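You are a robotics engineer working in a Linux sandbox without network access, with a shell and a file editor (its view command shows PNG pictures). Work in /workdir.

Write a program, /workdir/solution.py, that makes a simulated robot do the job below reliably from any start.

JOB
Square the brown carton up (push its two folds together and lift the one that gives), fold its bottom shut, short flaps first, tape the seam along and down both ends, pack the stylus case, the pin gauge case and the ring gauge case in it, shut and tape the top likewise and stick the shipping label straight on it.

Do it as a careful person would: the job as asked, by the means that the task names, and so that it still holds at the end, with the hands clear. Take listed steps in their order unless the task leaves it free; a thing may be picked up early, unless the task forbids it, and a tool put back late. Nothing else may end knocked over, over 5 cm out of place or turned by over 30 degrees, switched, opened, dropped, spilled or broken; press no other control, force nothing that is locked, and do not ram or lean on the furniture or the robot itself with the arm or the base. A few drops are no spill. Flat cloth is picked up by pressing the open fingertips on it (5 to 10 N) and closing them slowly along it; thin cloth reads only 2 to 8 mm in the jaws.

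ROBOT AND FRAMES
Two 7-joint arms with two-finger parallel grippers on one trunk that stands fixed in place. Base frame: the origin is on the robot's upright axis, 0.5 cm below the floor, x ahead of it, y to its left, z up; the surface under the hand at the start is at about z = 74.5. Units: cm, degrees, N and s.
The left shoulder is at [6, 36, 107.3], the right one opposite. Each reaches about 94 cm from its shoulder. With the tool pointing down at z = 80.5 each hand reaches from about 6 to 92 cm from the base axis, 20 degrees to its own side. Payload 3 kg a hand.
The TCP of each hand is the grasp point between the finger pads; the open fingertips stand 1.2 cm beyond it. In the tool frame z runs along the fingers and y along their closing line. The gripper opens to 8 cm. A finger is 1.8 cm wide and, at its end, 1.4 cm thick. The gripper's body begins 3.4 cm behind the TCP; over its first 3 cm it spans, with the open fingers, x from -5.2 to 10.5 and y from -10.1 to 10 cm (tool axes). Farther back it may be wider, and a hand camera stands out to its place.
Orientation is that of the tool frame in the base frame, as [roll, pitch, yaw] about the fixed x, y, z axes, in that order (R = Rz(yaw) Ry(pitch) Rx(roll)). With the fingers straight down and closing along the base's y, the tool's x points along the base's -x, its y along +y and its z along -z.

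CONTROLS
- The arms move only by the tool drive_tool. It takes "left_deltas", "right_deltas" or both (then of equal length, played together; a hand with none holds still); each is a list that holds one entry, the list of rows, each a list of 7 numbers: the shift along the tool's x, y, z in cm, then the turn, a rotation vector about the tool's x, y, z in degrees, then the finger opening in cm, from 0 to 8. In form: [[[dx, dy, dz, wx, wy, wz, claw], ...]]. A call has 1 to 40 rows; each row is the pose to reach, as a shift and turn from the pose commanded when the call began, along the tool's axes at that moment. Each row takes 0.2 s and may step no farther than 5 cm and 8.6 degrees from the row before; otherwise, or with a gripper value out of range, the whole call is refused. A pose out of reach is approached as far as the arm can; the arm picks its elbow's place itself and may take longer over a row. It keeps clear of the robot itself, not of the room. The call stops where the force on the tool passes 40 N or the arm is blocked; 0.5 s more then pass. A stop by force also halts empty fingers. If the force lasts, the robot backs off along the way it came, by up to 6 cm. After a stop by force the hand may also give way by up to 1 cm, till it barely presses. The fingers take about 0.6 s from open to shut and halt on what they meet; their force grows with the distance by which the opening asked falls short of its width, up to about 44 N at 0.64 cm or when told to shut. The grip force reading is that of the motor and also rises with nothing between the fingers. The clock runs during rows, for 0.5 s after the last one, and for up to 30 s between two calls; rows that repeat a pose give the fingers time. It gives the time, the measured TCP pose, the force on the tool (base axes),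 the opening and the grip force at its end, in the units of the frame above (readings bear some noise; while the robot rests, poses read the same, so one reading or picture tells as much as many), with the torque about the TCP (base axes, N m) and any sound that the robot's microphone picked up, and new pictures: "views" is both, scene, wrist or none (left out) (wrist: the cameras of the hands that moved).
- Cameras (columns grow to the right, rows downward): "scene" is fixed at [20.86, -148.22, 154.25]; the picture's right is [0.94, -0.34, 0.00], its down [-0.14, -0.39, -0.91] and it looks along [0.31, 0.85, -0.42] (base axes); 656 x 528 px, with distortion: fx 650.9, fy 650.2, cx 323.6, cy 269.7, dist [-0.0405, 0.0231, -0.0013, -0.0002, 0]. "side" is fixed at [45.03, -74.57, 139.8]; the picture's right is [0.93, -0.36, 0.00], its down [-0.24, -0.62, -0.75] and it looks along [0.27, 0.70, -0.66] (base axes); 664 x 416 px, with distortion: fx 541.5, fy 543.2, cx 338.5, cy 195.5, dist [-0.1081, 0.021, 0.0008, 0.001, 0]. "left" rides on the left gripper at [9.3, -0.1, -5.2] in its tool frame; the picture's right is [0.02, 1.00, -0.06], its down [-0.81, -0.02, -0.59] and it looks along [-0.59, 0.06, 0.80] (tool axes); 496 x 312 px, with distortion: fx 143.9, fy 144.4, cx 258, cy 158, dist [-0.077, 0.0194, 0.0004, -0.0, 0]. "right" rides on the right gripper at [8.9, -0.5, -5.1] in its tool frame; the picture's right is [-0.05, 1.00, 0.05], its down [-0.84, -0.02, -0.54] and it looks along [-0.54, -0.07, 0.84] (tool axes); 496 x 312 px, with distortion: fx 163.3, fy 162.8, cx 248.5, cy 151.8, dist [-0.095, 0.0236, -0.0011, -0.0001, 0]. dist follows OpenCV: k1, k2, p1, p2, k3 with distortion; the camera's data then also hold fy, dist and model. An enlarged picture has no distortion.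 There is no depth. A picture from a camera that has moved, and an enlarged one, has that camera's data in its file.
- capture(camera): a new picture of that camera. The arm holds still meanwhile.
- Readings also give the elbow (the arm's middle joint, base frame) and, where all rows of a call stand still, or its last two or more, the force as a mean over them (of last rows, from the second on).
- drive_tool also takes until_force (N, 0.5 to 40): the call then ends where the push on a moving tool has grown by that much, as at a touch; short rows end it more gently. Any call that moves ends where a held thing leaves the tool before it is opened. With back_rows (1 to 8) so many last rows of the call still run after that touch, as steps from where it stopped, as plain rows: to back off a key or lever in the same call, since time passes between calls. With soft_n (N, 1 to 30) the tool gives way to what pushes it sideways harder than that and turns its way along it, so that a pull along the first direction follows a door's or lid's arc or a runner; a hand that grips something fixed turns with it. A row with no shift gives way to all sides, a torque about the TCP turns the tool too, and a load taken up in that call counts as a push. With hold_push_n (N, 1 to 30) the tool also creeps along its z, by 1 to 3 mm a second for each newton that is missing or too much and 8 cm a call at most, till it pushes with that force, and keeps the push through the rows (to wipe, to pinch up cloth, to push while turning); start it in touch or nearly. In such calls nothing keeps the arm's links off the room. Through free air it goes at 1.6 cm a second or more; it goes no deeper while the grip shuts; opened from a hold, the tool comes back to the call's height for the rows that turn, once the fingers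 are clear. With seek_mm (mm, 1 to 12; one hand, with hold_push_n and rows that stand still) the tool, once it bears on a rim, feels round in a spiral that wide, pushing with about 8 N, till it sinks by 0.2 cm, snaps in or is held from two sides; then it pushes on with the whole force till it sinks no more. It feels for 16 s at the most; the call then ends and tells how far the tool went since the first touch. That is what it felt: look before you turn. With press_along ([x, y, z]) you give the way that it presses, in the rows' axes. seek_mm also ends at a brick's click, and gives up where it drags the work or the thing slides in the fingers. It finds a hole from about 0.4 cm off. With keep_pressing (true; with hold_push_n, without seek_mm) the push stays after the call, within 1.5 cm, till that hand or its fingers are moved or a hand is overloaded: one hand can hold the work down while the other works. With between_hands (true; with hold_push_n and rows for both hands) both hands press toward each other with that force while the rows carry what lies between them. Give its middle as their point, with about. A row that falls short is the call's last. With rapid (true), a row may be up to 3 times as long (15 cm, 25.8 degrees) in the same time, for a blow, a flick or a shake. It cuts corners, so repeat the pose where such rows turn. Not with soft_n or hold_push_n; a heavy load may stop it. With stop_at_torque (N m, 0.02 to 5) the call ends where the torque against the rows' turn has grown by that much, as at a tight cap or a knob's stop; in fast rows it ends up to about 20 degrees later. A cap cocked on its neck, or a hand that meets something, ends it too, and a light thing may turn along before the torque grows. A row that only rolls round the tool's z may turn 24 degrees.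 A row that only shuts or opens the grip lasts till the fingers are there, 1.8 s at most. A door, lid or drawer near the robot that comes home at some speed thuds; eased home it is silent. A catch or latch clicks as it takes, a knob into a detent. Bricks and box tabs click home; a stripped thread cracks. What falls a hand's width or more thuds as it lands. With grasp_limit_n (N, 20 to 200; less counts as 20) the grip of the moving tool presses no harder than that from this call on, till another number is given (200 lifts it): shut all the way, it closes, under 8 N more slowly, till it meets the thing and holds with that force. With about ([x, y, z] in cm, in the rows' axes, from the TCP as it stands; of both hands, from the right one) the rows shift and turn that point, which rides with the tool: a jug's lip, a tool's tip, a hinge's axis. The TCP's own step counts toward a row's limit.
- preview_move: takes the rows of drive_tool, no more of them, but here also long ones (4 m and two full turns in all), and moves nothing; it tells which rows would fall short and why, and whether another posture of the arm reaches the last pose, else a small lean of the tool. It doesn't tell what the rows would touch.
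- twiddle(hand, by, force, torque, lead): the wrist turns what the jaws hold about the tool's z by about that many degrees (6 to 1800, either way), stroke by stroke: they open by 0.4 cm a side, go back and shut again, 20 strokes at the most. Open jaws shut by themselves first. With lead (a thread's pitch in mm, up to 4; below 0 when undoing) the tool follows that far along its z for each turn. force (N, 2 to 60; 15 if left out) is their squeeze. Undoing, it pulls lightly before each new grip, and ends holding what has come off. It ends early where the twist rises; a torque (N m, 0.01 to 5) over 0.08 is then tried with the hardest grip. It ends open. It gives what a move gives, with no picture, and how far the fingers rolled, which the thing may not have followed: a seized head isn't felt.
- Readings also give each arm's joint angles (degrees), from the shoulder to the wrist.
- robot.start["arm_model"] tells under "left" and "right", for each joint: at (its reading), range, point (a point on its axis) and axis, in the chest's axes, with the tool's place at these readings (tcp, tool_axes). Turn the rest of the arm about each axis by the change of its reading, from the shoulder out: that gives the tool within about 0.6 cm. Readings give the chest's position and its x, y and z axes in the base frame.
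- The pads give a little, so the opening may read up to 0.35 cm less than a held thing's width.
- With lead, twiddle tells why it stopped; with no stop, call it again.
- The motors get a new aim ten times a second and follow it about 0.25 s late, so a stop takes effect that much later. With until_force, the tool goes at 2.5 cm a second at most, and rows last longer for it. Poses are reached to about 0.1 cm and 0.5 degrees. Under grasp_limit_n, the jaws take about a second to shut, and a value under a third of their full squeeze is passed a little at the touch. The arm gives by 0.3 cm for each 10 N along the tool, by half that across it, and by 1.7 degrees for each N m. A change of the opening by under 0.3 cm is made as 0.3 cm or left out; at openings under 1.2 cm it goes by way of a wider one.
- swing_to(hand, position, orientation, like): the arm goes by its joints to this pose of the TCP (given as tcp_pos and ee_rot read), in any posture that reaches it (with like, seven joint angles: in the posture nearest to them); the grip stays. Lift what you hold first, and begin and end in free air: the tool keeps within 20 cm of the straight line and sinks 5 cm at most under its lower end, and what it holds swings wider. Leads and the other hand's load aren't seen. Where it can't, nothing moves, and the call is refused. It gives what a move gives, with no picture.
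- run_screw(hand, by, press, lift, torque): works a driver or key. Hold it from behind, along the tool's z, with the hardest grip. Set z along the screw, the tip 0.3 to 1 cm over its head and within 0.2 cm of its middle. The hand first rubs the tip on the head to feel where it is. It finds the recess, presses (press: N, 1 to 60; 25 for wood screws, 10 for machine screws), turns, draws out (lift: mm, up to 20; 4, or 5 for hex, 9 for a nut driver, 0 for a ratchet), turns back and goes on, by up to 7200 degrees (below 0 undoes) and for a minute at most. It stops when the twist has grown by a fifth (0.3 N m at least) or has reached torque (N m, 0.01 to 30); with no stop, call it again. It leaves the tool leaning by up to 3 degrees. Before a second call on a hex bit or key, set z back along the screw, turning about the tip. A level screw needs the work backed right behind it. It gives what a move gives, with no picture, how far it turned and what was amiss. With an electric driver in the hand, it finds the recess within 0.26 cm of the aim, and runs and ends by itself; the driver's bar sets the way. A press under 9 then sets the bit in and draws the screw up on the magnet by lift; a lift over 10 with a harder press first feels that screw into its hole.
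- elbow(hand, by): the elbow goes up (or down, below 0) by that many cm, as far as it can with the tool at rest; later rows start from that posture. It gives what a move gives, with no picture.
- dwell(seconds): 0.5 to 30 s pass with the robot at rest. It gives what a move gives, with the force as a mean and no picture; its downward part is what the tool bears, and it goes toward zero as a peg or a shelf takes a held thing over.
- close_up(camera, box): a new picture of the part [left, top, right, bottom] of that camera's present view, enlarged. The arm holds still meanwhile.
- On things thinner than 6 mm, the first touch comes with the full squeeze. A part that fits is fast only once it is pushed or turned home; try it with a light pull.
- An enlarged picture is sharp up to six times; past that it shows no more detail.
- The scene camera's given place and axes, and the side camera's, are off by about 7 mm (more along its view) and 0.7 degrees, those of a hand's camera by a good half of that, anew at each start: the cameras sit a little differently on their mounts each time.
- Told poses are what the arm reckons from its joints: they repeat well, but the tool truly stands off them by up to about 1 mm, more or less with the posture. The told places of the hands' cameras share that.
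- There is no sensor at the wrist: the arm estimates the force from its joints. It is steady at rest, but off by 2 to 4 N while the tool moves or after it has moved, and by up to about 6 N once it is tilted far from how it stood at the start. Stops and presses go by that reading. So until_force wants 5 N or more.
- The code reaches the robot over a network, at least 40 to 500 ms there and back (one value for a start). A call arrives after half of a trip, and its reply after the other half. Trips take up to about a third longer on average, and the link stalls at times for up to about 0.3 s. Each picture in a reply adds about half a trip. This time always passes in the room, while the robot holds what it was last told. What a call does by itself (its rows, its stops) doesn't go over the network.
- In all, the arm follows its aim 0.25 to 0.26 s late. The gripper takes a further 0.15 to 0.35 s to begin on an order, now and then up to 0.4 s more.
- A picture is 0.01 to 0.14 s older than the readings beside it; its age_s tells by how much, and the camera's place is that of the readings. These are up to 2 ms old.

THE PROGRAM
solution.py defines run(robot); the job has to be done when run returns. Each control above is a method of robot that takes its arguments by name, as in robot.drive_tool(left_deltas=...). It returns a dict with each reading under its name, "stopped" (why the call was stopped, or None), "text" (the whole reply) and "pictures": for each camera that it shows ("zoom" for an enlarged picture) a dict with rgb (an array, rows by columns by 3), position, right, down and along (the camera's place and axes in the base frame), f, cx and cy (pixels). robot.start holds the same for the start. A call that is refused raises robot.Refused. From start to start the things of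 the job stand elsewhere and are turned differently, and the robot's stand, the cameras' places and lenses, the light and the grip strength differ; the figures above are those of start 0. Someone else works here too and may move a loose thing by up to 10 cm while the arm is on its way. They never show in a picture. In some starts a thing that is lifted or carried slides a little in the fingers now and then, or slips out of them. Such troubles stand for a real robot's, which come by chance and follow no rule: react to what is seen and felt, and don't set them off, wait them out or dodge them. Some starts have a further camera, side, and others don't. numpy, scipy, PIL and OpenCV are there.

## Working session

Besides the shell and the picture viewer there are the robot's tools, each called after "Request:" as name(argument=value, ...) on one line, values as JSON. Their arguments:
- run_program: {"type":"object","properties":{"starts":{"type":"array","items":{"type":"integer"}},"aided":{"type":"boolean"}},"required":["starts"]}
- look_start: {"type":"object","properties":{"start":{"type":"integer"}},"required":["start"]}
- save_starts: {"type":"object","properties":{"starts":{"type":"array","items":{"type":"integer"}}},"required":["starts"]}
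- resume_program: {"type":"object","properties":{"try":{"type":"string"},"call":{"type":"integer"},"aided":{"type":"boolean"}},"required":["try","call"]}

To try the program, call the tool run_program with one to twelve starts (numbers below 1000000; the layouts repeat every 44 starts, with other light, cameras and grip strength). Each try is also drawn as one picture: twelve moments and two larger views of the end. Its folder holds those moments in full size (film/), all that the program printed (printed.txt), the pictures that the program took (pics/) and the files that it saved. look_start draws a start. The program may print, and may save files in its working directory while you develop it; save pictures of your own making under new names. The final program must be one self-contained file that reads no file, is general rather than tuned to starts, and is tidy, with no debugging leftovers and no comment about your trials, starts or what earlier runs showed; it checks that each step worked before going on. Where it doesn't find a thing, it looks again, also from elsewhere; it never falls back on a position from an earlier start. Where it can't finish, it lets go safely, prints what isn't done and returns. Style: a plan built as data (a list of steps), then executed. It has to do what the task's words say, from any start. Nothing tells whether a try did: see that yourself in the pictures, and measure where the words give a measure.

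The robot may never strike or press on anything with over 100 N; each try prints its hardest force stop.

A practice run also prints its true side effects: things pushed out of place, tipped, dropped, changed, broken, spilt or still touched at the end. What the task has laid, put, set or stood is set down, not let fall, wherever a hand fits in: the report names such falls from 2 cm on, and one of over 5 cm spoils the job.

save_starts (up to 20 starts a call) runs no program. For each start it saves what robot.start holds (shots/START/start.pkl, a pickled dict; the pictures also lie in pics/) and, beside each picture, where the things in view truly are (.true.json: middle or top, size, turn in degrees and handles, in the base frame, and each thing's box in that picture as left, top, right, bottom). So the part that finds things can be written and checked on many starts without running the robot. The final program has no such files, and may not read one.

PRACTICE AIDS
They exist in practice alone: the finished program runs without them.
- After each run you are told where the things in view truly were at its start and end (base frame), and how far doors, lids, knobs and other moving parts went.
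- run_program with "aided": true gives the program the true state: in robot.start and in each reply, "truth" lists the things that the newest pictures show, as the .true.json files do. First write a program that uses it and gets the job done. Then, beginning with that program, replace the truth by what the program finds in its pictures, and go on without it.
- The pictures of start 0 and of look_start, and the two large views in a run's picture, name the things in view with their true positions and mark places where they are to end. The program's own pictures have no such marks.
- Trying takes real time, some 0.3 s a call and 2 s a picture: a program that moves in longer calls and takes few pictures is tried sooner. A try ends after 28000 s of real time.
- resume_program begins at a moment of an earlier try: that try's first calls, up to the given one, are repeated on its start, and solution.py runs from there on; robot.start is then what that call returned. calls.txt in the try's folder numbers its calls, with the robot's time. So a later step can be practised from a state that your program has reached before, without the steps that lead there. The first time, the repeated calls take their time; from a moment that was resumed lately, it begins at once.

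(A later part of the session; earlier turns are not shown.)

```bash
cd /workdir && ls && wc -l src/*.py dev/*.py
```

```text
__pycache__
build.py
dev
ex.sh
last.sh
lg.sh
mont.py
pics
runs
see.sh
shots
solution.py
src
start0
   114 src/10_geom.py
   119 src/20_rig.py
   101 src/25_shapes.py
   209 src/30_vision.py
   141 src/40_find.py
   153 src/45_ways.py
   112 src/50_bench.py
   320 src/60_job.py
   153 src/70_steps.py
    19 src/90_plan.py
    26 dev/c1.py
    33 dev/dbg.py
    54 dev/dbg2.py
    21 dev/e1.py
    28 dev/e2.py
    42 dev/e3.py
    21 dev/e4.py
    22 dev/g1.py
    41 dev/kin.py
    14 dev/l1.py
    14 dev/l2.py
   120 dev/lib0.py
    30 dev/off.py
    20 dev/s1.py
    23 dev/s2.py
    26 dev/s3.py
    28 dev/s4.py
    14 dev/s5.py
    22 dev/t1.py
    21 dev/t2.py
    21 dev/t3.py
    27 dev/t4.py
    13 dev/t5.py
    38 dev/u.py
    18 dev/v1.py
  2178 total
```

```bash
cd /workdir && cat src/00*.py src/10_geom.py src/20_rig.py src/25_shapes.py
```

```text
"""Square up a carton, shut and tape its bottom, pack three cases, shut and tape its top and label it.

The job is the list PLAN at the end of this file. Units are cm, degrees, N and s; poses are 4 x 4 matrices
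in the base frame.
"""
from collections import namedtuple
from copy import copy
from itertools import product

import cv2
import numpy as np
from scipy import ndimage
from scipy.spatial.transform import Rotation

X, Y, Z = np.eye(3)
LEFT, RIGHT = HANDS = ('left', 'right')
SIDE = {LEFT: 1, RIGHT: -1}
OTHER = {LEFT: RIGHT, RIGHT: LEFT}


class Failed(Exception):
    """A step did not do what it should."""


# ---------------------------------------------------------------- geometry

def sin(degrees):
    return np.sin(np.radians(degrees))


def cos(degrees):
    return np.cos(np.radians(degrees))


def wrap(degrees, period=360):
    return (degrees + period / 2) % period - period / 2


def ramp(value, zero, one):
    return np.clip((value - zero) / (one - zero), 0, 1)


def unit(v):
    return np.asarray(v, float) / np.linalg.norm(v)


def heading(yaw):
    return np.array([cos(yaw), sin(yaw), 0.])


def bearing(v):
    return np.degrees(np.arctan2(v[1], v[0]))


def rot(axis, degrees):
    return cv2.Rodrigues(unit(axis) * np.radians(degrees))[0]


def pose(place, turn=np.eye(3)):
    T = np.eye(4)
    T[:3, :3], T[:3, 3] = turn, place
    return T


def level(x, y, z, yaw):
    return pose([x, y, z], rot(Z, yaw))


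def inverse(T):
    return pose(-T[:3, :3].T @ T[:3, 3], T[:3, :3].T)


def apply(T, points):
    return np.asarray(points, float) @ T[:3, :3].T + T[:3, 3]


def axes(z, x):
    """The tool's turn with its fingers along z and its camera toward x."""
    z = unit(z)
    x = unit(x - z * (x @ z))
    return np.column_stack([x, np.cross(z, x), z])


def down(yaw):
    """Fingers straight down, the camera looking along the yaw."""
    return axes(-Z, -heading(yaw))


def leaning(toward, lean):
    """Fingers tipped out of the vertical toward a level direction, the camera on the upper side."""
    return axes(toward * sin(lean) - Z * cos(lean), toward * cos(lean) + Z * sin(lean))


def shifted(T, by):
    return pose(T[:3, 3] + by, T[:3, :3])


def apart(A, B):
    """The distance and the angle between two poses."""
    turn = np.clip((np.trace(A[:3, :3].T @ B[:3, :3]) - 1) / 2, -1, 1)
    return np.linalg.norm(A[:3, 3] - B[:3, 3]), np.degrees(np.arccos(turn))


def blend(A, B, share):
    turn = cv2.Rodrigues(A[:3, :3].T @ B[:3, :3])[0]
    return pose(A[:3, 3] + share * (B[:3, 3] - A[:3, 3]), A[:3, :3] @ cv2.Rodrigues(share * turn)[0])


def block(xs, ys, zs):
    return np.array(list(product(xs, ys, zs)), float)


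def drum(x, y, radius, zs):
    return np.array([[x + radius * cos(a), y + radius * sin(a), z] for a in range(0, 360, 18) for z in zs])


# ---------------------------------------------------------------- the robot

FINGERTIP = 1.2
POSTURE = [0., 0., 0., 120., 0., 60., 0.]


def stretch(hand, tools):
    """How far the wrist is from the shoulder, for one tool pose or many."""
    along = tools[..., :3, 2]
    arm = tools[..., :3, 3] - 20.7 * along - [6, 36 * SIDE[hand], 107.3]
    return np.hypot((arm * along).sum(-1), np.linalg.norm(np.cross(arm, along), axis=-1) - 8.8)


def rows(start, way):
    """A list of (pose, opening) as the rows that the robot takes."""
    steps = [(inverse(start) @ T, opening) for T, opening in way]
    return [[[float(v) for v in (*D[:3, 3], *Rotation.from_matrix(D[:3, :3]).as_rotvec(degrees=True), opening)]
             for D, opening in steps]]


class Rig:
    """The two hands and their cameras, driven by poses."""

    def __init__(self, robot):
        self.robot, self.reading = robot, robot.start
        self.aim = {hand: self.tool(hand) for hand in HANDS}
        self.claw = {hand: 8. for hand in HANDS}
        self.eyes = {hand: {'mount': np.zeros(6)} for hand in HANDS}

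    def tool(self, hand):
        turn = Rotation.from_euler('xyz', self.reading[hand + '_ee_rot'], degrees=True)
        return pose(self.reading[hand + '_tcp_pos'], turn.as_matrix())

    def force(self, hand):
        return np.array(self.reading[hand + '_contact_force'])

    def opening(self, hand):
        return self.reading[hand + '_finger_gap']

    def call(self, control, **arguments):
        try:
            reply = getattr(self.robot, control)(**arguments)
        except self.robot.Refused as refusal:
            raise Failed(f'{control} was refused: {refusal}') from None
        if 'left_tcp_pos' in reply:
            self.reading = reply
        return reply

    def move(self, ways, speed=20, spin=42, **options):
        """Lead the hands in step through their stations, each a pose or (pose, opening).

        Speed is in cm/s and spin in degrees/s. Tells whether a touch that was asked for ended the move."""
        ways = {hand: way if isinstance(way, list) else [way] for hand, way in ways.items()}
        paths = {hand: [(self.aim[hand], self.claw[hand])] for hand in ways}
        for k in range(max(map(len, ways.values()))):
            legs = {}
            for hand, way in ways.items():
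                start, opening = paths[hand][-1]
                goal = way[min(k, len(way) - 1)]
                legs[hand] = (start, *goal) if isinstance(goal, tuple) else (start, goal, opening)
            seconds = max(np.divide(apart(start, goal), (speed, spin)).max() for start, goal, _ in legs.values())
            count = max(int(np.ceil(seconds / .2)), 1)
            for hand, (start, goal, opening) in legs.items():
                paths[hand] += [(blend(start, goal, (n + 1) / count), opening) for n in range(count)]
        paths = {hand: path[1:] for hand, path in paths.items()}
        while all(paths.values()):
            count = min([40] + [k for hand, path in paths.items() for k, (T, _) in enumerate(path[:40])
                                if apart(self.aim[hand], T)[1] > 165])
            if self.drive({hand: path[:count] for hand, path in paths.items()}, options):
                return True
            paths = {hand: path[count:] for hand, path in paths.items()}
        return False

    def drive(self, paths, options):
        deltas = {hand + '_deltas': rows(self.aim[hand], path) for hand, path in paths.items()}
        reply = self.call('drive_tool', **deltas, **options)
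        stopped, short = reply['stopped'], False
        for hand, path in paths.items():
            self.aim[hand], self.claw[hand] = path[-1]
            distance, angle = apart(self.aim[hand], self.tool(hand))
            beyond = f'{hand} hand out of reach' in reply['text']
            short |= beyond and (distance > 1.2 or angle > 6)
            if stopped or (distance > .35 or angle > 1.5) and (beyond or np.linalg.norm(self.force(hand)) < 4):
                self.aim[hand] = self.tool(hand)
        if stopped and 'as was asked' not in stopped:
            raise Failed(stopped)
        if short and not stopped:
            raise Failed('a pose is out of reach')
        return bool(stopped)

    def shift(self, hand, by, speed=20, **options):
        return self.move({hand: shifted(self.aim[hand], by)}, speed, **options)

    def grip(self, hand, opening, **options):
        self.move({hand: [(self.aim[hand], opening)] * 3}, **options)
        return self.opening(hand)

    def swing(self, hand, T):
        """Go to a pose by the joints, into the arm's easiest posture."""
        self.call('swing_to', hand=hand, position=T[:3, 3].tolist(), like=POSTURE,
                  orientation=Rotation.from_matrix(T[:3, :3]).as_euler('xyz', degrees=True).tolist())
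        self.aim[hand] = self.tool(hand)

    def look(self, hand, at=None):
        """A picture of a hand's camera, enlarged round some points if they are given."""
        eye, tool = self.eyes[hand], self.tool(hand)
        if at is None:
            picture = self.call('capture', camera=hand)['pictures'][hand]
            eye['last'] = View(picture, self.tool(hand), self.opening(hand), eye)
            return eye['last']
        last = eye['last']
        pixels = last.pixels(last.flat(apply(last.tool @ inverse(tool), at)))
        size = np.array(last.clear.shape[::-1])
        half = size * np.clip((np.ptp(pixels, axis=0) / size).max() * .75, 1 / 12, 1 / 2)
        middle = np.clip((pixels.min(0) + pixels.max(0)) / 2, half, size - half)
        box = np.r_[middle - half, middle + half].round().astype(int).tolist()
        return View(self.call('close_up', camera=hand, box=box)['pictures']['zoom'], tool, self.opening(hand), eye)


# ---------------------------------------------------------------- shapes of the hand and the things

def hand_parts(opening):
    """Convex parts that enclose the fingers and the gripper's body, in the tool frame."""
    inner = opening / 2 - .4
    fingers = [np.r_[block((-1.3, 1.3), (s * inner, s * (inner + 2.2)), (1.7,)),
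                     block((-1.6, 1.6), (s * inner, s * (inner + 3.8)), (-3.5,))] for s in (1, -1)]
    return fingers + [block((-3, 2.6), (-10.4, 10.4), (-3.2, -5))]


def hand_points(opening):
    """Points on the fingers, the gripper, its camera and the wrist, in the tool frame."""
    reach = opening / 2
    return np.r_[block((-.9, .9), (-reach - 1.4, reach + 1.4), (1.2,)), block((0,), (-reach - 2.6, reach + 2.6), (-2.5,)),
                 block((-2.4, 2.4), np.linspace(-10.2, 10.2, 9), (-3.5, -9)), block((-5.2,), (-2, 2), (-5, -9.5)),
                 block((7, 10.5), (-1.2, 1.2), (-4, -6.4)), drum(0, 0, 5.5, (-14, -20, -27))[::2]]


def skin(bodies):
    """Points spread through convex bodies."""
    return np.concatenate([np.linspace(body[:, None], body, 9).reshape(-1, 3) for body in bodies])


def flat_carton(values):
    """The flat carton. Its x runs from the fold that stays to the fold that gives."""
    x, y, yaw, z, length, breadth, width = values
    a, b, rise = length / 2, breadth / 2, .035 * width
    lower = block((-a + .3, a - width - .3), (-b, b), (0, .4))
    upper = block((width - a + .3, a - .3), (-b, b), (rise + .4, rise + .8))
    slant = np.r_[block((.3,), (.45 - b, b - .45), (0, .4)), block((width - .3,), (.45 - b, b - .45), (rise, rise + .4))]
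    return [apply(level(x, y, z, yaw), part) for part in (lower, upper, slant + [-a, 0, .4], slant + [a - width, 0, 0])]


class Size(namedtuple('Size', 'length width height')):
    """The carton's measures between its creases."""

    @property
    def flap(self):
        return self.width / 2 + .2

    @property
    def tube(self):
        return self.height + 2 * self.flap


def open_carton(size, rim, lying=False):
    """The shape of the opened carton, its x along the seam and its upper flaps hinged at the height rim.

    Its values are x, y, yaw, z, the angle of its corners and the bends of the short and the long flaps."""
    def shape(values):
        x, y, yaw, z, corner, short, long = values
        along, across = (size.length / 2 + .2) * X, (size.width / 2 + .2) * heading(corner)
        parts = [block((-1, 1), (-1, 1), (0, 1)) @ [along + .2 * X, across + .2 * unit(across), rim * Z]]
        for side, (out, hinge, bend, drop) in product((1, -1), ((along, across, short, .4), (across, along, long, 0))):
            inward = -side * unit(out - unit(hinge) * (out @ unit(hinge)))
            edges = [hinge - .55 * unit(hinge), .2 * (inward * cos(bend) - Z * sin(bend)),
                     size.flap * (inward * sin(bend) + Z * cos(bend))]
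            parts.append(side * out + (rim - drop) * Z + block((-1, 1), (-1, 1), (0, 1)) @ edges)
        frame = level(x, y, z, yaw) @ (tipped(size, corner, 90) if lying else np.eye(4))
        return [apply(frame, part) for part in parts]
    return shape


def tipped(size, corner, tilt):
    """The standing carton's frame when it is tipped about its seam and just touches the bench."""
    middle = size.tube / 2 * cos(tilt) + (size.width * sin(corner) / 2 + .4) * sin(tilt)
    return pose(middle * Z, rot(X, tilt)) @ pose(-size.tube / 2 * Z)


def rigid(*parts):
    """A shape with the values x, y, yaw, z and scale."""
    return lambda values: [apply(frame_of(values), part * values[4]) for part in parts]


def frame_of(values):
    return level(*values[[0, 1, 3, 2]])


def box(length, width, height):
    return rigid(block((-length / 2, length / 2), (-width / 2, width / 2), (0, height)))


# The tape gun lies on its side; its x runs from the middle of the handle to the head.
HANDLE = block((-6, 6.8), (-1.1, 1.1), (1.4, 4.4))
ROLL = drum(12.8, 2.7, 5.5, (.5, 5.3))
ROLLER = np.array([23.4, -3.6, 2.9])
GUN_PARTS = HANDLE, ROLL, np.r_[drum(*ROLLER[:2], 1.4, (.5, 5.5)), drum(14, 2, 4.5, (.5, 5.5))]

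# What a thing looks like, after how many degrees it looks the same again, and the room it takes up.
Kind = namedtuple('Kind', 'shape colour symmetry bulk')
GUN, FEEDER, PINS, STYLI, RING = 'tape gun', 'label feeder', 'pin gauge case', 'stylus case', 'ring gauge case'
CASES = {STYLI: (10.8, 3.2, 2.55), PINS: (8.4, 4.5, 2.95), RING: (5.3, 5.3, 3.15)}
KINDS = {
    GUN: Kind(rigid(HANDLE, drum(12.8, 2.7, 3.7, (5.4,))), 'red', 360, rigid(*GUN_PARTS)),
    FEEDER: Kind(box(11.4, 11.4, 7.4), 'black', 90, box(13.5, 13.5, 7.6)),
    PINS: Kind(box(*CASES[PINS]), 'red', 180, box(*CASES[PINS])),
    STYLI: Kind(box(*CASES[STYLI]), 'blue', 180, box(*CASES[STYLI])),
    RING: Kind(box(*CASES[RING]), 'brown', 90, box(*CASES[RING])),
}cat: 'src/00*.py': No such file or directory
```

```bash
cd /workdir && cat src/45_ways.py src/50_bench.py
```

```text
# ---------------------------------------------------------------- the hands' stations, in the carton's frame

def placed(frame, stations):
    """Stations (pose, opening) of a frame, in the base frame."""
    if isinstance(stations, dict):
        return {hand: placed(frame, way) for hand, way in stations.items()}
    if isinstance(stations, list):
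        return [placed(frame, station) for station in stations]
    return frame @ stations[0], stations[1]


def moved(station, by):
    return shifted(station[0], by), station[1]


def touching(turn, point, push):
    """The pose in which the fingertips' foremost edge pushes on a point."""
    edge = turn @ [.7 * np.sign(round(turn[:, 0] @ push, 6)), 0, 1]
    return pose(point - .2 * push - edge, turn)


def eyeing(target, yaw, slant, distance):
    """The pose whose camera looks at a target along a yaw, slanted out of the vertical."""
    turn = rot(Z, yaw) @ rot(Y, 34 - slant) @ down(0)
    return pose(target - distance * (heading(yaw) * sin(slant) - Z * cos(slant)) - turn @ [9, 0, -5], turn)


def stop_fold(size, squeeze, corner=0):
    """The left fingers as a stop for the flat carton's lower fold."""
    height, lean = np.interp(corner, (64, 88), (1.3, 3)), np.interp(corner, (64, 88), (45, 60))
    turn = leaning(X, lean)
    return pose([squeeze - (size.length + size.width) / 2, 0, height] - turn @ [.75, 0, 1.05], turn), 4


def lift_fold(size, corner, offset):
    """The edge of the right hand's outer pad on the fold that gives."""
    lean, opening = np.interp(corner, (12, 64, 85), (10, 25, 11)), np.interp(corner, (12, 64), (8, 4))
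    fold = np.array([(size.length - size.width) / 2 + size.width * cos(corner), 0, .4 + size.width * sin(corner)])
    turn = axes(-X * sin(lean) - Z * cos(lean), -Y)
    return pose(fold + offset - turn @ [0, -opening / 2, FINGERTIP], turn), opening


def raise_tube(size, corner, tilt, lift):
    """The right hand on a short bottom flap of the carton while that is tipped upright."""
    across = heading(corner)
    pinch = pose((size.length / 2 + .2 / sin(corner)) * X + 2.7 * across + (size.tube - 1.1) * Z,
                 axes(-Z - across, -across))
    return shifted(tipped(size, corner, tilt) @ pinch, lift * Z)


def push_short(size, rim, hand, bend, off=0.):
    """A hand's fingertips behind a short flap."""
    inward = -SIDE[hand] * X
    along, push = inward * sin(bend) + Z * cos(bend), inward * cos(bend) - Z * sin(bend)
    turn = leaning(inward, 65)
    place = (rim - .4) * Z - inward * size.length / 2 + 2.2 * along
    return pose(place + push * (touching(turn, -(.2 + off) * push, push)[:3, 3] @ push), turn), 6


def hold_down(span, rim, bend, radius):
    """Height and opening of a hand whose two fingers bend two facing flaps, without sliding on them."""
    return (rim + radius * cos(bend) + .2 * sin(bend) + FINGERTIP,
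            min(8, span + .4 - 2 * radius * sin(bend) + .4 * cos(bend)))


def hold_shorts(size, rim, bend):
    radius = min((size.length / 2 - 3.8) / sin(60), size.flap - .3)
    height, opening = hold_down(size.length, rim - .4, bend, radius)
    return pose([0, size.width / 2 - 4.2, height], axes(-Z, Y)), opening


def hold_longs(size, rim, bend):
    height, opening = hold_down(size.width, rim, bend, (size.width / 2 - 3.7) / sin(42))
    return pose([1.8 - size.length / 2, 0, height], down(0)), opening


def ride_long(size, rim, hand, bend, off=None):
    """A hand's fingers lying on a long flap's edge, and at last their tips on its face."""
    inward = -SIDE[hand] * Y
    along, push = inward * sin(bend) + Z * cos(bend), inward * cos(bend) - Z * sin(bend)
    turn = leaning(inward, np.interp(bend, (10, 45, 70), (88, 72, 65)))
    off = -np.interp(bend, (12, 30, 50, 80), (.8, .5, .35, .2)) if off is None else off
    radius = size.flap - np.interp(bend, (55, 85), (0, 1.5))
    point = (rim + off) * Z - inward * (size.width / 2 + .2) + radius * along - .2 * push
    return pose(point - turn @ [-.9, 0, np.interp(bend, (38, 55), (0, .95))], turn), 8


def roll_tape(grasp, x, z, tilt):
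    """The right hand with the gun upright over the seam and the middle of its roller at x and z."""
    turn = rot(Y, tilt) @ np.column_stack([-Z, X, -Y])
    return pose([x, 0, z] - turn @ ROLLER, turn) @ grasp, 0


def tape_course(size, rim):
    """The roller's course as (x, z, tilt): to the far wall, up it, along the seam, down the near wall, to the cut."""
    end, top = size.length / 2 + .4, rim + .2
    return {'start': [(end + 3, top + 4, 5), (end + 3, top - 5, 5)],
            'up': [(end + .3, top - 5, 2), (end + .3, top, 2), (end + .3, top + 1.3, -3), (end - 1.2, top + 1.25, -5),
                   (end - 2.2, top + 1, -5), (end - 3, top + 1, -5)],
            'along': [(0, top + .9, -35), (2.2 - end, top + .6, -55)],
            'down': [(-end - .75, top + .6, -60), (-end - 2, top + .1, -62), (-end - 2.2, top - 1.6, -65),
                     (-end - 1.3, top - 1.8, -65), (-end - 1.2, top - 5.2, -65)],
            'cut': [(-end - 1.3, top - 5.2, tilt) for tilt in (-55, -45, -35)],
            'off': [(-end - 5, top - 4.5, -35), (-end - 5, top + 4, -35)]}


def steady(size, rim):
    """The left hand on a long flap, beside the tape."""
    return pose([0, size.width / 2 - 1.2, rim + 1.25], leaning(-Y, 45)), 7


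def roll_over(size, hand, roll, off):
    """A hand on a long wall while the carton rolls about the line between the two hands, the frame's y."""
    inward, tilt = -SIDE[hand] * Y, np.interp(roll, (0, 180), (45, -18))
    turn = axes(inward * cos(tilt) - Z * sin(tilt), -Z)
    point = -inward * (size.width / 2 + .4 + off) + .7 * np.sign(tilt) * Z
    return pose([0, 0, 0], rot(Y, roll)) @ touching(turn, point, inward), 8


# What a stage of the work needs: the hands' stations, the points that loads sweep and those on the bench.
Needs = namedtuple('Needs', 'stations swept footing yaws')


def needs_to_open(size):
    half, stand = (size.length + size.width) / 2, pose([(cos(57) - 1) * size.width / 2, 0, 0])
    footing = block(np.linspace(-half, half, 18), np.linspace(-size.tube / 2, size.tube / 2, 13), (0,))
    return Needs({LEFT: [stop_fold(size, -2), moved(stop_fold(size, 0, 88), -12 * X + 5 * Z)],
                  RIGHT: [lift_fold(size, 2, 2 * X), lift_fold(size, 64, X), lift_fold(size, 130, -Z)]
                  + [(stand @ raise_tube(size, 57, tilt, 0) @ pose(-3 * Z), 3) for tilt in (90, 45, 0)]},
                 np.r_[footing, block((-half - 4,), np.linspace(-12, 12, 13), (4,))], footing * .85, range(-125, -44, 8))


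def footing_of(size, margin=0.):
    return block(np.linspace(-1, 1, 12), np.linspace(-1, 1, 9), (0,)) * [size.length / 2 + margin, size.width / 2 + margin, 0]


def needs_for_shorts(size, rim):
    stations = {hand: [push_short(size, rim, hand, 0, 4), push_short(size, rim, hand, 110)] for hand in HANDS}
    return Needs(stations, footing_of(size, 3), footing_of(size, 3), range(58, 123, 8))


def needs_to_seal(size, rim, grasp, roll_height=None):
    course = [station for part in tape_course(size, rim).values() for station in (part[0], part[-1])]
    taping = [roll_tape(grasp, *station) for station in course]
    stations = {hand: [ride_long(size, rim, hand, bend) for bend in (0, 90)] for hand in HANDS}
    stations[LEFT] += [hold_shorts(size, rim, 90), hold_longs(size, rim, 90), steady(size, rim)]
    stations[RIGHT] += taping
    for hand, roll in product(HANDS, range(0, 181, 45) if roll_height else ()):
        stations[hand].append(moved(roll_over(size, hand, roll, 2), (roll_height + 6 * sin(roll)) * Z))
    gun = np.concatenate([apply(T @ inverse(grasp), np.concatenate(GUN_PARTS)) for T, _ in taping])
    return Needs(stations, np.r_[footing_of(size, 3), gun], footing_of(size, 4), range(-16, 49, 8))


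# ---------------------------------------------------------------- room on the bench

def cells(points):
    return tuple(np.clip(np.int32(points[..., k] - AREA[0, 0, k] + .5), 0, AREA.shape[k] - 1) for k in (0, 1))


def lowest(points):
    """The lowest of the points over each patch of ground."""
    points = points[np.argsort(points[:, 2])]
    return points[np.unique(np.floor(points[:, :2] / 1.5), axis=0, return_index=True)[1]]


def spread(frames, points):
    """The points in each of many frames."""
    return points @ np.swapaxes(frames[..., :3, :3], -1, -2) + frames[..., None, :3, 3]


def sweep(stations):
    return np.concatenate([apply(T, hand_points(opening)) for T, opening in stations])


def strain(hand, tools, longest=66):
    """By how much the worst of some poses is too near to the shoulder or too far from it."""
    lengths = stretch(hand, tools)
    return np.maximum(np.maximum(29 - lengths, lengths - longest), 0).max(-1)


class Bench:
    """What stands where on the bench, and where there is room to work."""

    def __init__(self, z, edge, leaflet, clutter, things):
        self.z, self.edge, self.clutter, self.things = z, edge, clutter, things
        frame, half = leaflet
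        self.leaflet = [apply(frame, block((0, 4), (-half, half), (k - 1.5, k))) for k in np.arange(1.5, 29, 1.5)]
        self.clutter &= self.heights(self.bulk(things), 6) <= z

    def bulk(self, names):
        return [body for name in names for body in KINDS[name].bulk(self.things[name])]

    def fixtures(self):
        return self.leaflet + self.bulk(name for name in self.things if name not in CASES)

    def cases(self):
        return [name for name in CASES if name in self.things]

    def heights(self, bodies, margin):
        """How high the bodies reach within a margin of each cm of the area."""
        tops = np.zeros(AREA.shape[:2], np.float32)
        for body in sorted(bodies, key=lambda body: body[:, 2].max()):
            hull = cv2.convexHull(np.int32((body - AREA[0, 0])[:, 1::-1] * 16))
            cv2.fillConvexPoly(tops, hull, float(body[:, 2].max()), shift=4)
        return cv2.dilate(tops, cv2.getStructuringElement(cv2.MORPH_ELLIPSE, (2 * margin + 1,) * 2))

    def crowding(self, bodies, points, margins=(1, 2, 4)):
        """For each set of points, the share of the margins round the bodies that it enters."""
        at = cells(points)
        return np.mean([(self.heights(bodies, m)[at] + m / 2 > points[..., 2]).any(-1) for m in margins], 0)

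    def overhang(self, points):
        return np.maximum(self.edge[1] - points @ self.edge[0], 0).max(-1)

    def trouble(self, points):
        """What it costs to sweep each set of points: fixtures must stay clear, cases would have to be set aside."""
        return (40 * self.crowding(self.fixtures(), points) ** 3
                + sum(4 * self.crowding(self.bulk([name]), points, (2, 2, 2, 4)) for name in self.cases()))

    def in_the_way(self, points):
        return [name for name in self.cases() if self.crowding(self.bulk([name]), points, (2,))]

    def spot(self, needs, present, symmetry):
        """The best frame for a stage of the work, and the points that the stage sweeps there."""
        choices = block(range(40, 78, 2), range(-40, 21, 2), needs.yaws)
        yaw = np.mean(needs.yaws) + wrap(present[2] - np.mean(needs.yaws), symmetry)
        choices = np.r_[choices, [[*present[:2], np.clip(yaw, needs.yaws[0] - 3, needs.yaws[-1] + 3)]]]
        frames = np.array([level(x, y, self.z, yaw) for x, y, yaw in choices])
        effort = np.linalg.norm(choices[:, :2] - present[:2], axis=1) + abs(choices[:, 2] - yaw) / 6
        costs = (.08 * effort + (effort > .1) + 4 * self.overhang(spread(frames, needs.footing))
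                 + ((choices[:, 2] - np.mean(needs.yaws)) / 25) ** 2 + ((choices[:, 1] + 10) / 20) ** 2)
        for hand, stations in needs.stations.items():
            costs += strain(hand, frames[:, None] @ np.array([T for T, _ in stations])) ** 2 / 2
        points = lowest(np.r_[needs.swept, sweep(needs.stations[LEFT] + needs.stations[RIGHT])])
        few = np.argsort(costs)[:1500]
        costs = costs[few] + self.trouble(spread(frames[few], points))
        best = frames[few[costs.argmin()]]
        self.cost = costs.min()
        return best, apply(best, points)

    def route(self, start, goal, footing):
        """Frames that slide a footing from one (x, y, yaw) to another, if need be turning it on a third spot."""
        def steps(*stops):
            return np.concatenate([np.linspace(a, b, 9)[1:] for a, b in zip(stops, stops[1:])])
        routes = [steps(*np.linspace(start, goal, 4))]
        for via in (start + goal)[:2] / 2 + block(range(-15, 16, 3), range(-18, 19, 3), (0,))[:, :2]:
            routes.append(steps(start, np.r_[via, start[2]], np.r_[via, goal[2]], goal))
        routes = np.array(routes)
        frames = np.array([[level(x, y, self.z, yaw) for x, y, yaw in route] for route in routes])
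        points = spread(frames[:, 1:], footing).reshape(len(routes), -1, 3)
        costs = (.1 * np.linalg.norm(np.diff(routes[..., :2], axis=1), axis=2).sum(1) + self.trouble(points)
                 + 40 * (self.heights(self.fixtures(), 0)[cells(points)] > self.z).sum(1) ** .5
                 + 4 * self.overhang(frames[..., :3, 3] - 9 * self.edge[0]))
        return list(frames[costs.argmin()]), points[costs.argmin()]

    def free_places(self, swept, bodies):
        """Places for a case on bare bench or mat, clear of swept points and bodies, each with its room."""
        taken = self.clutter | (self.heights(self.fixtures() + bodies, 2) > 0) | (AREA @ self.edge[0] < self.edge[1])
        low = np.zeros_like(taken)
        low[cells(swept[swept[:, 2] < self.z + 7])] = True
        room, distance = ndimage.distance_transform_edt(~taken), ndimage.distance_transform_edt(~low)
        free = ((room >= 7) & (distance >= 10))[::2, ::2]
        return AREA[::2, ::2][free] + self.z * Z, (np.minimum(room, 10) + np.minimum(distance, 24) / 3)[::2, ::2][free]
```

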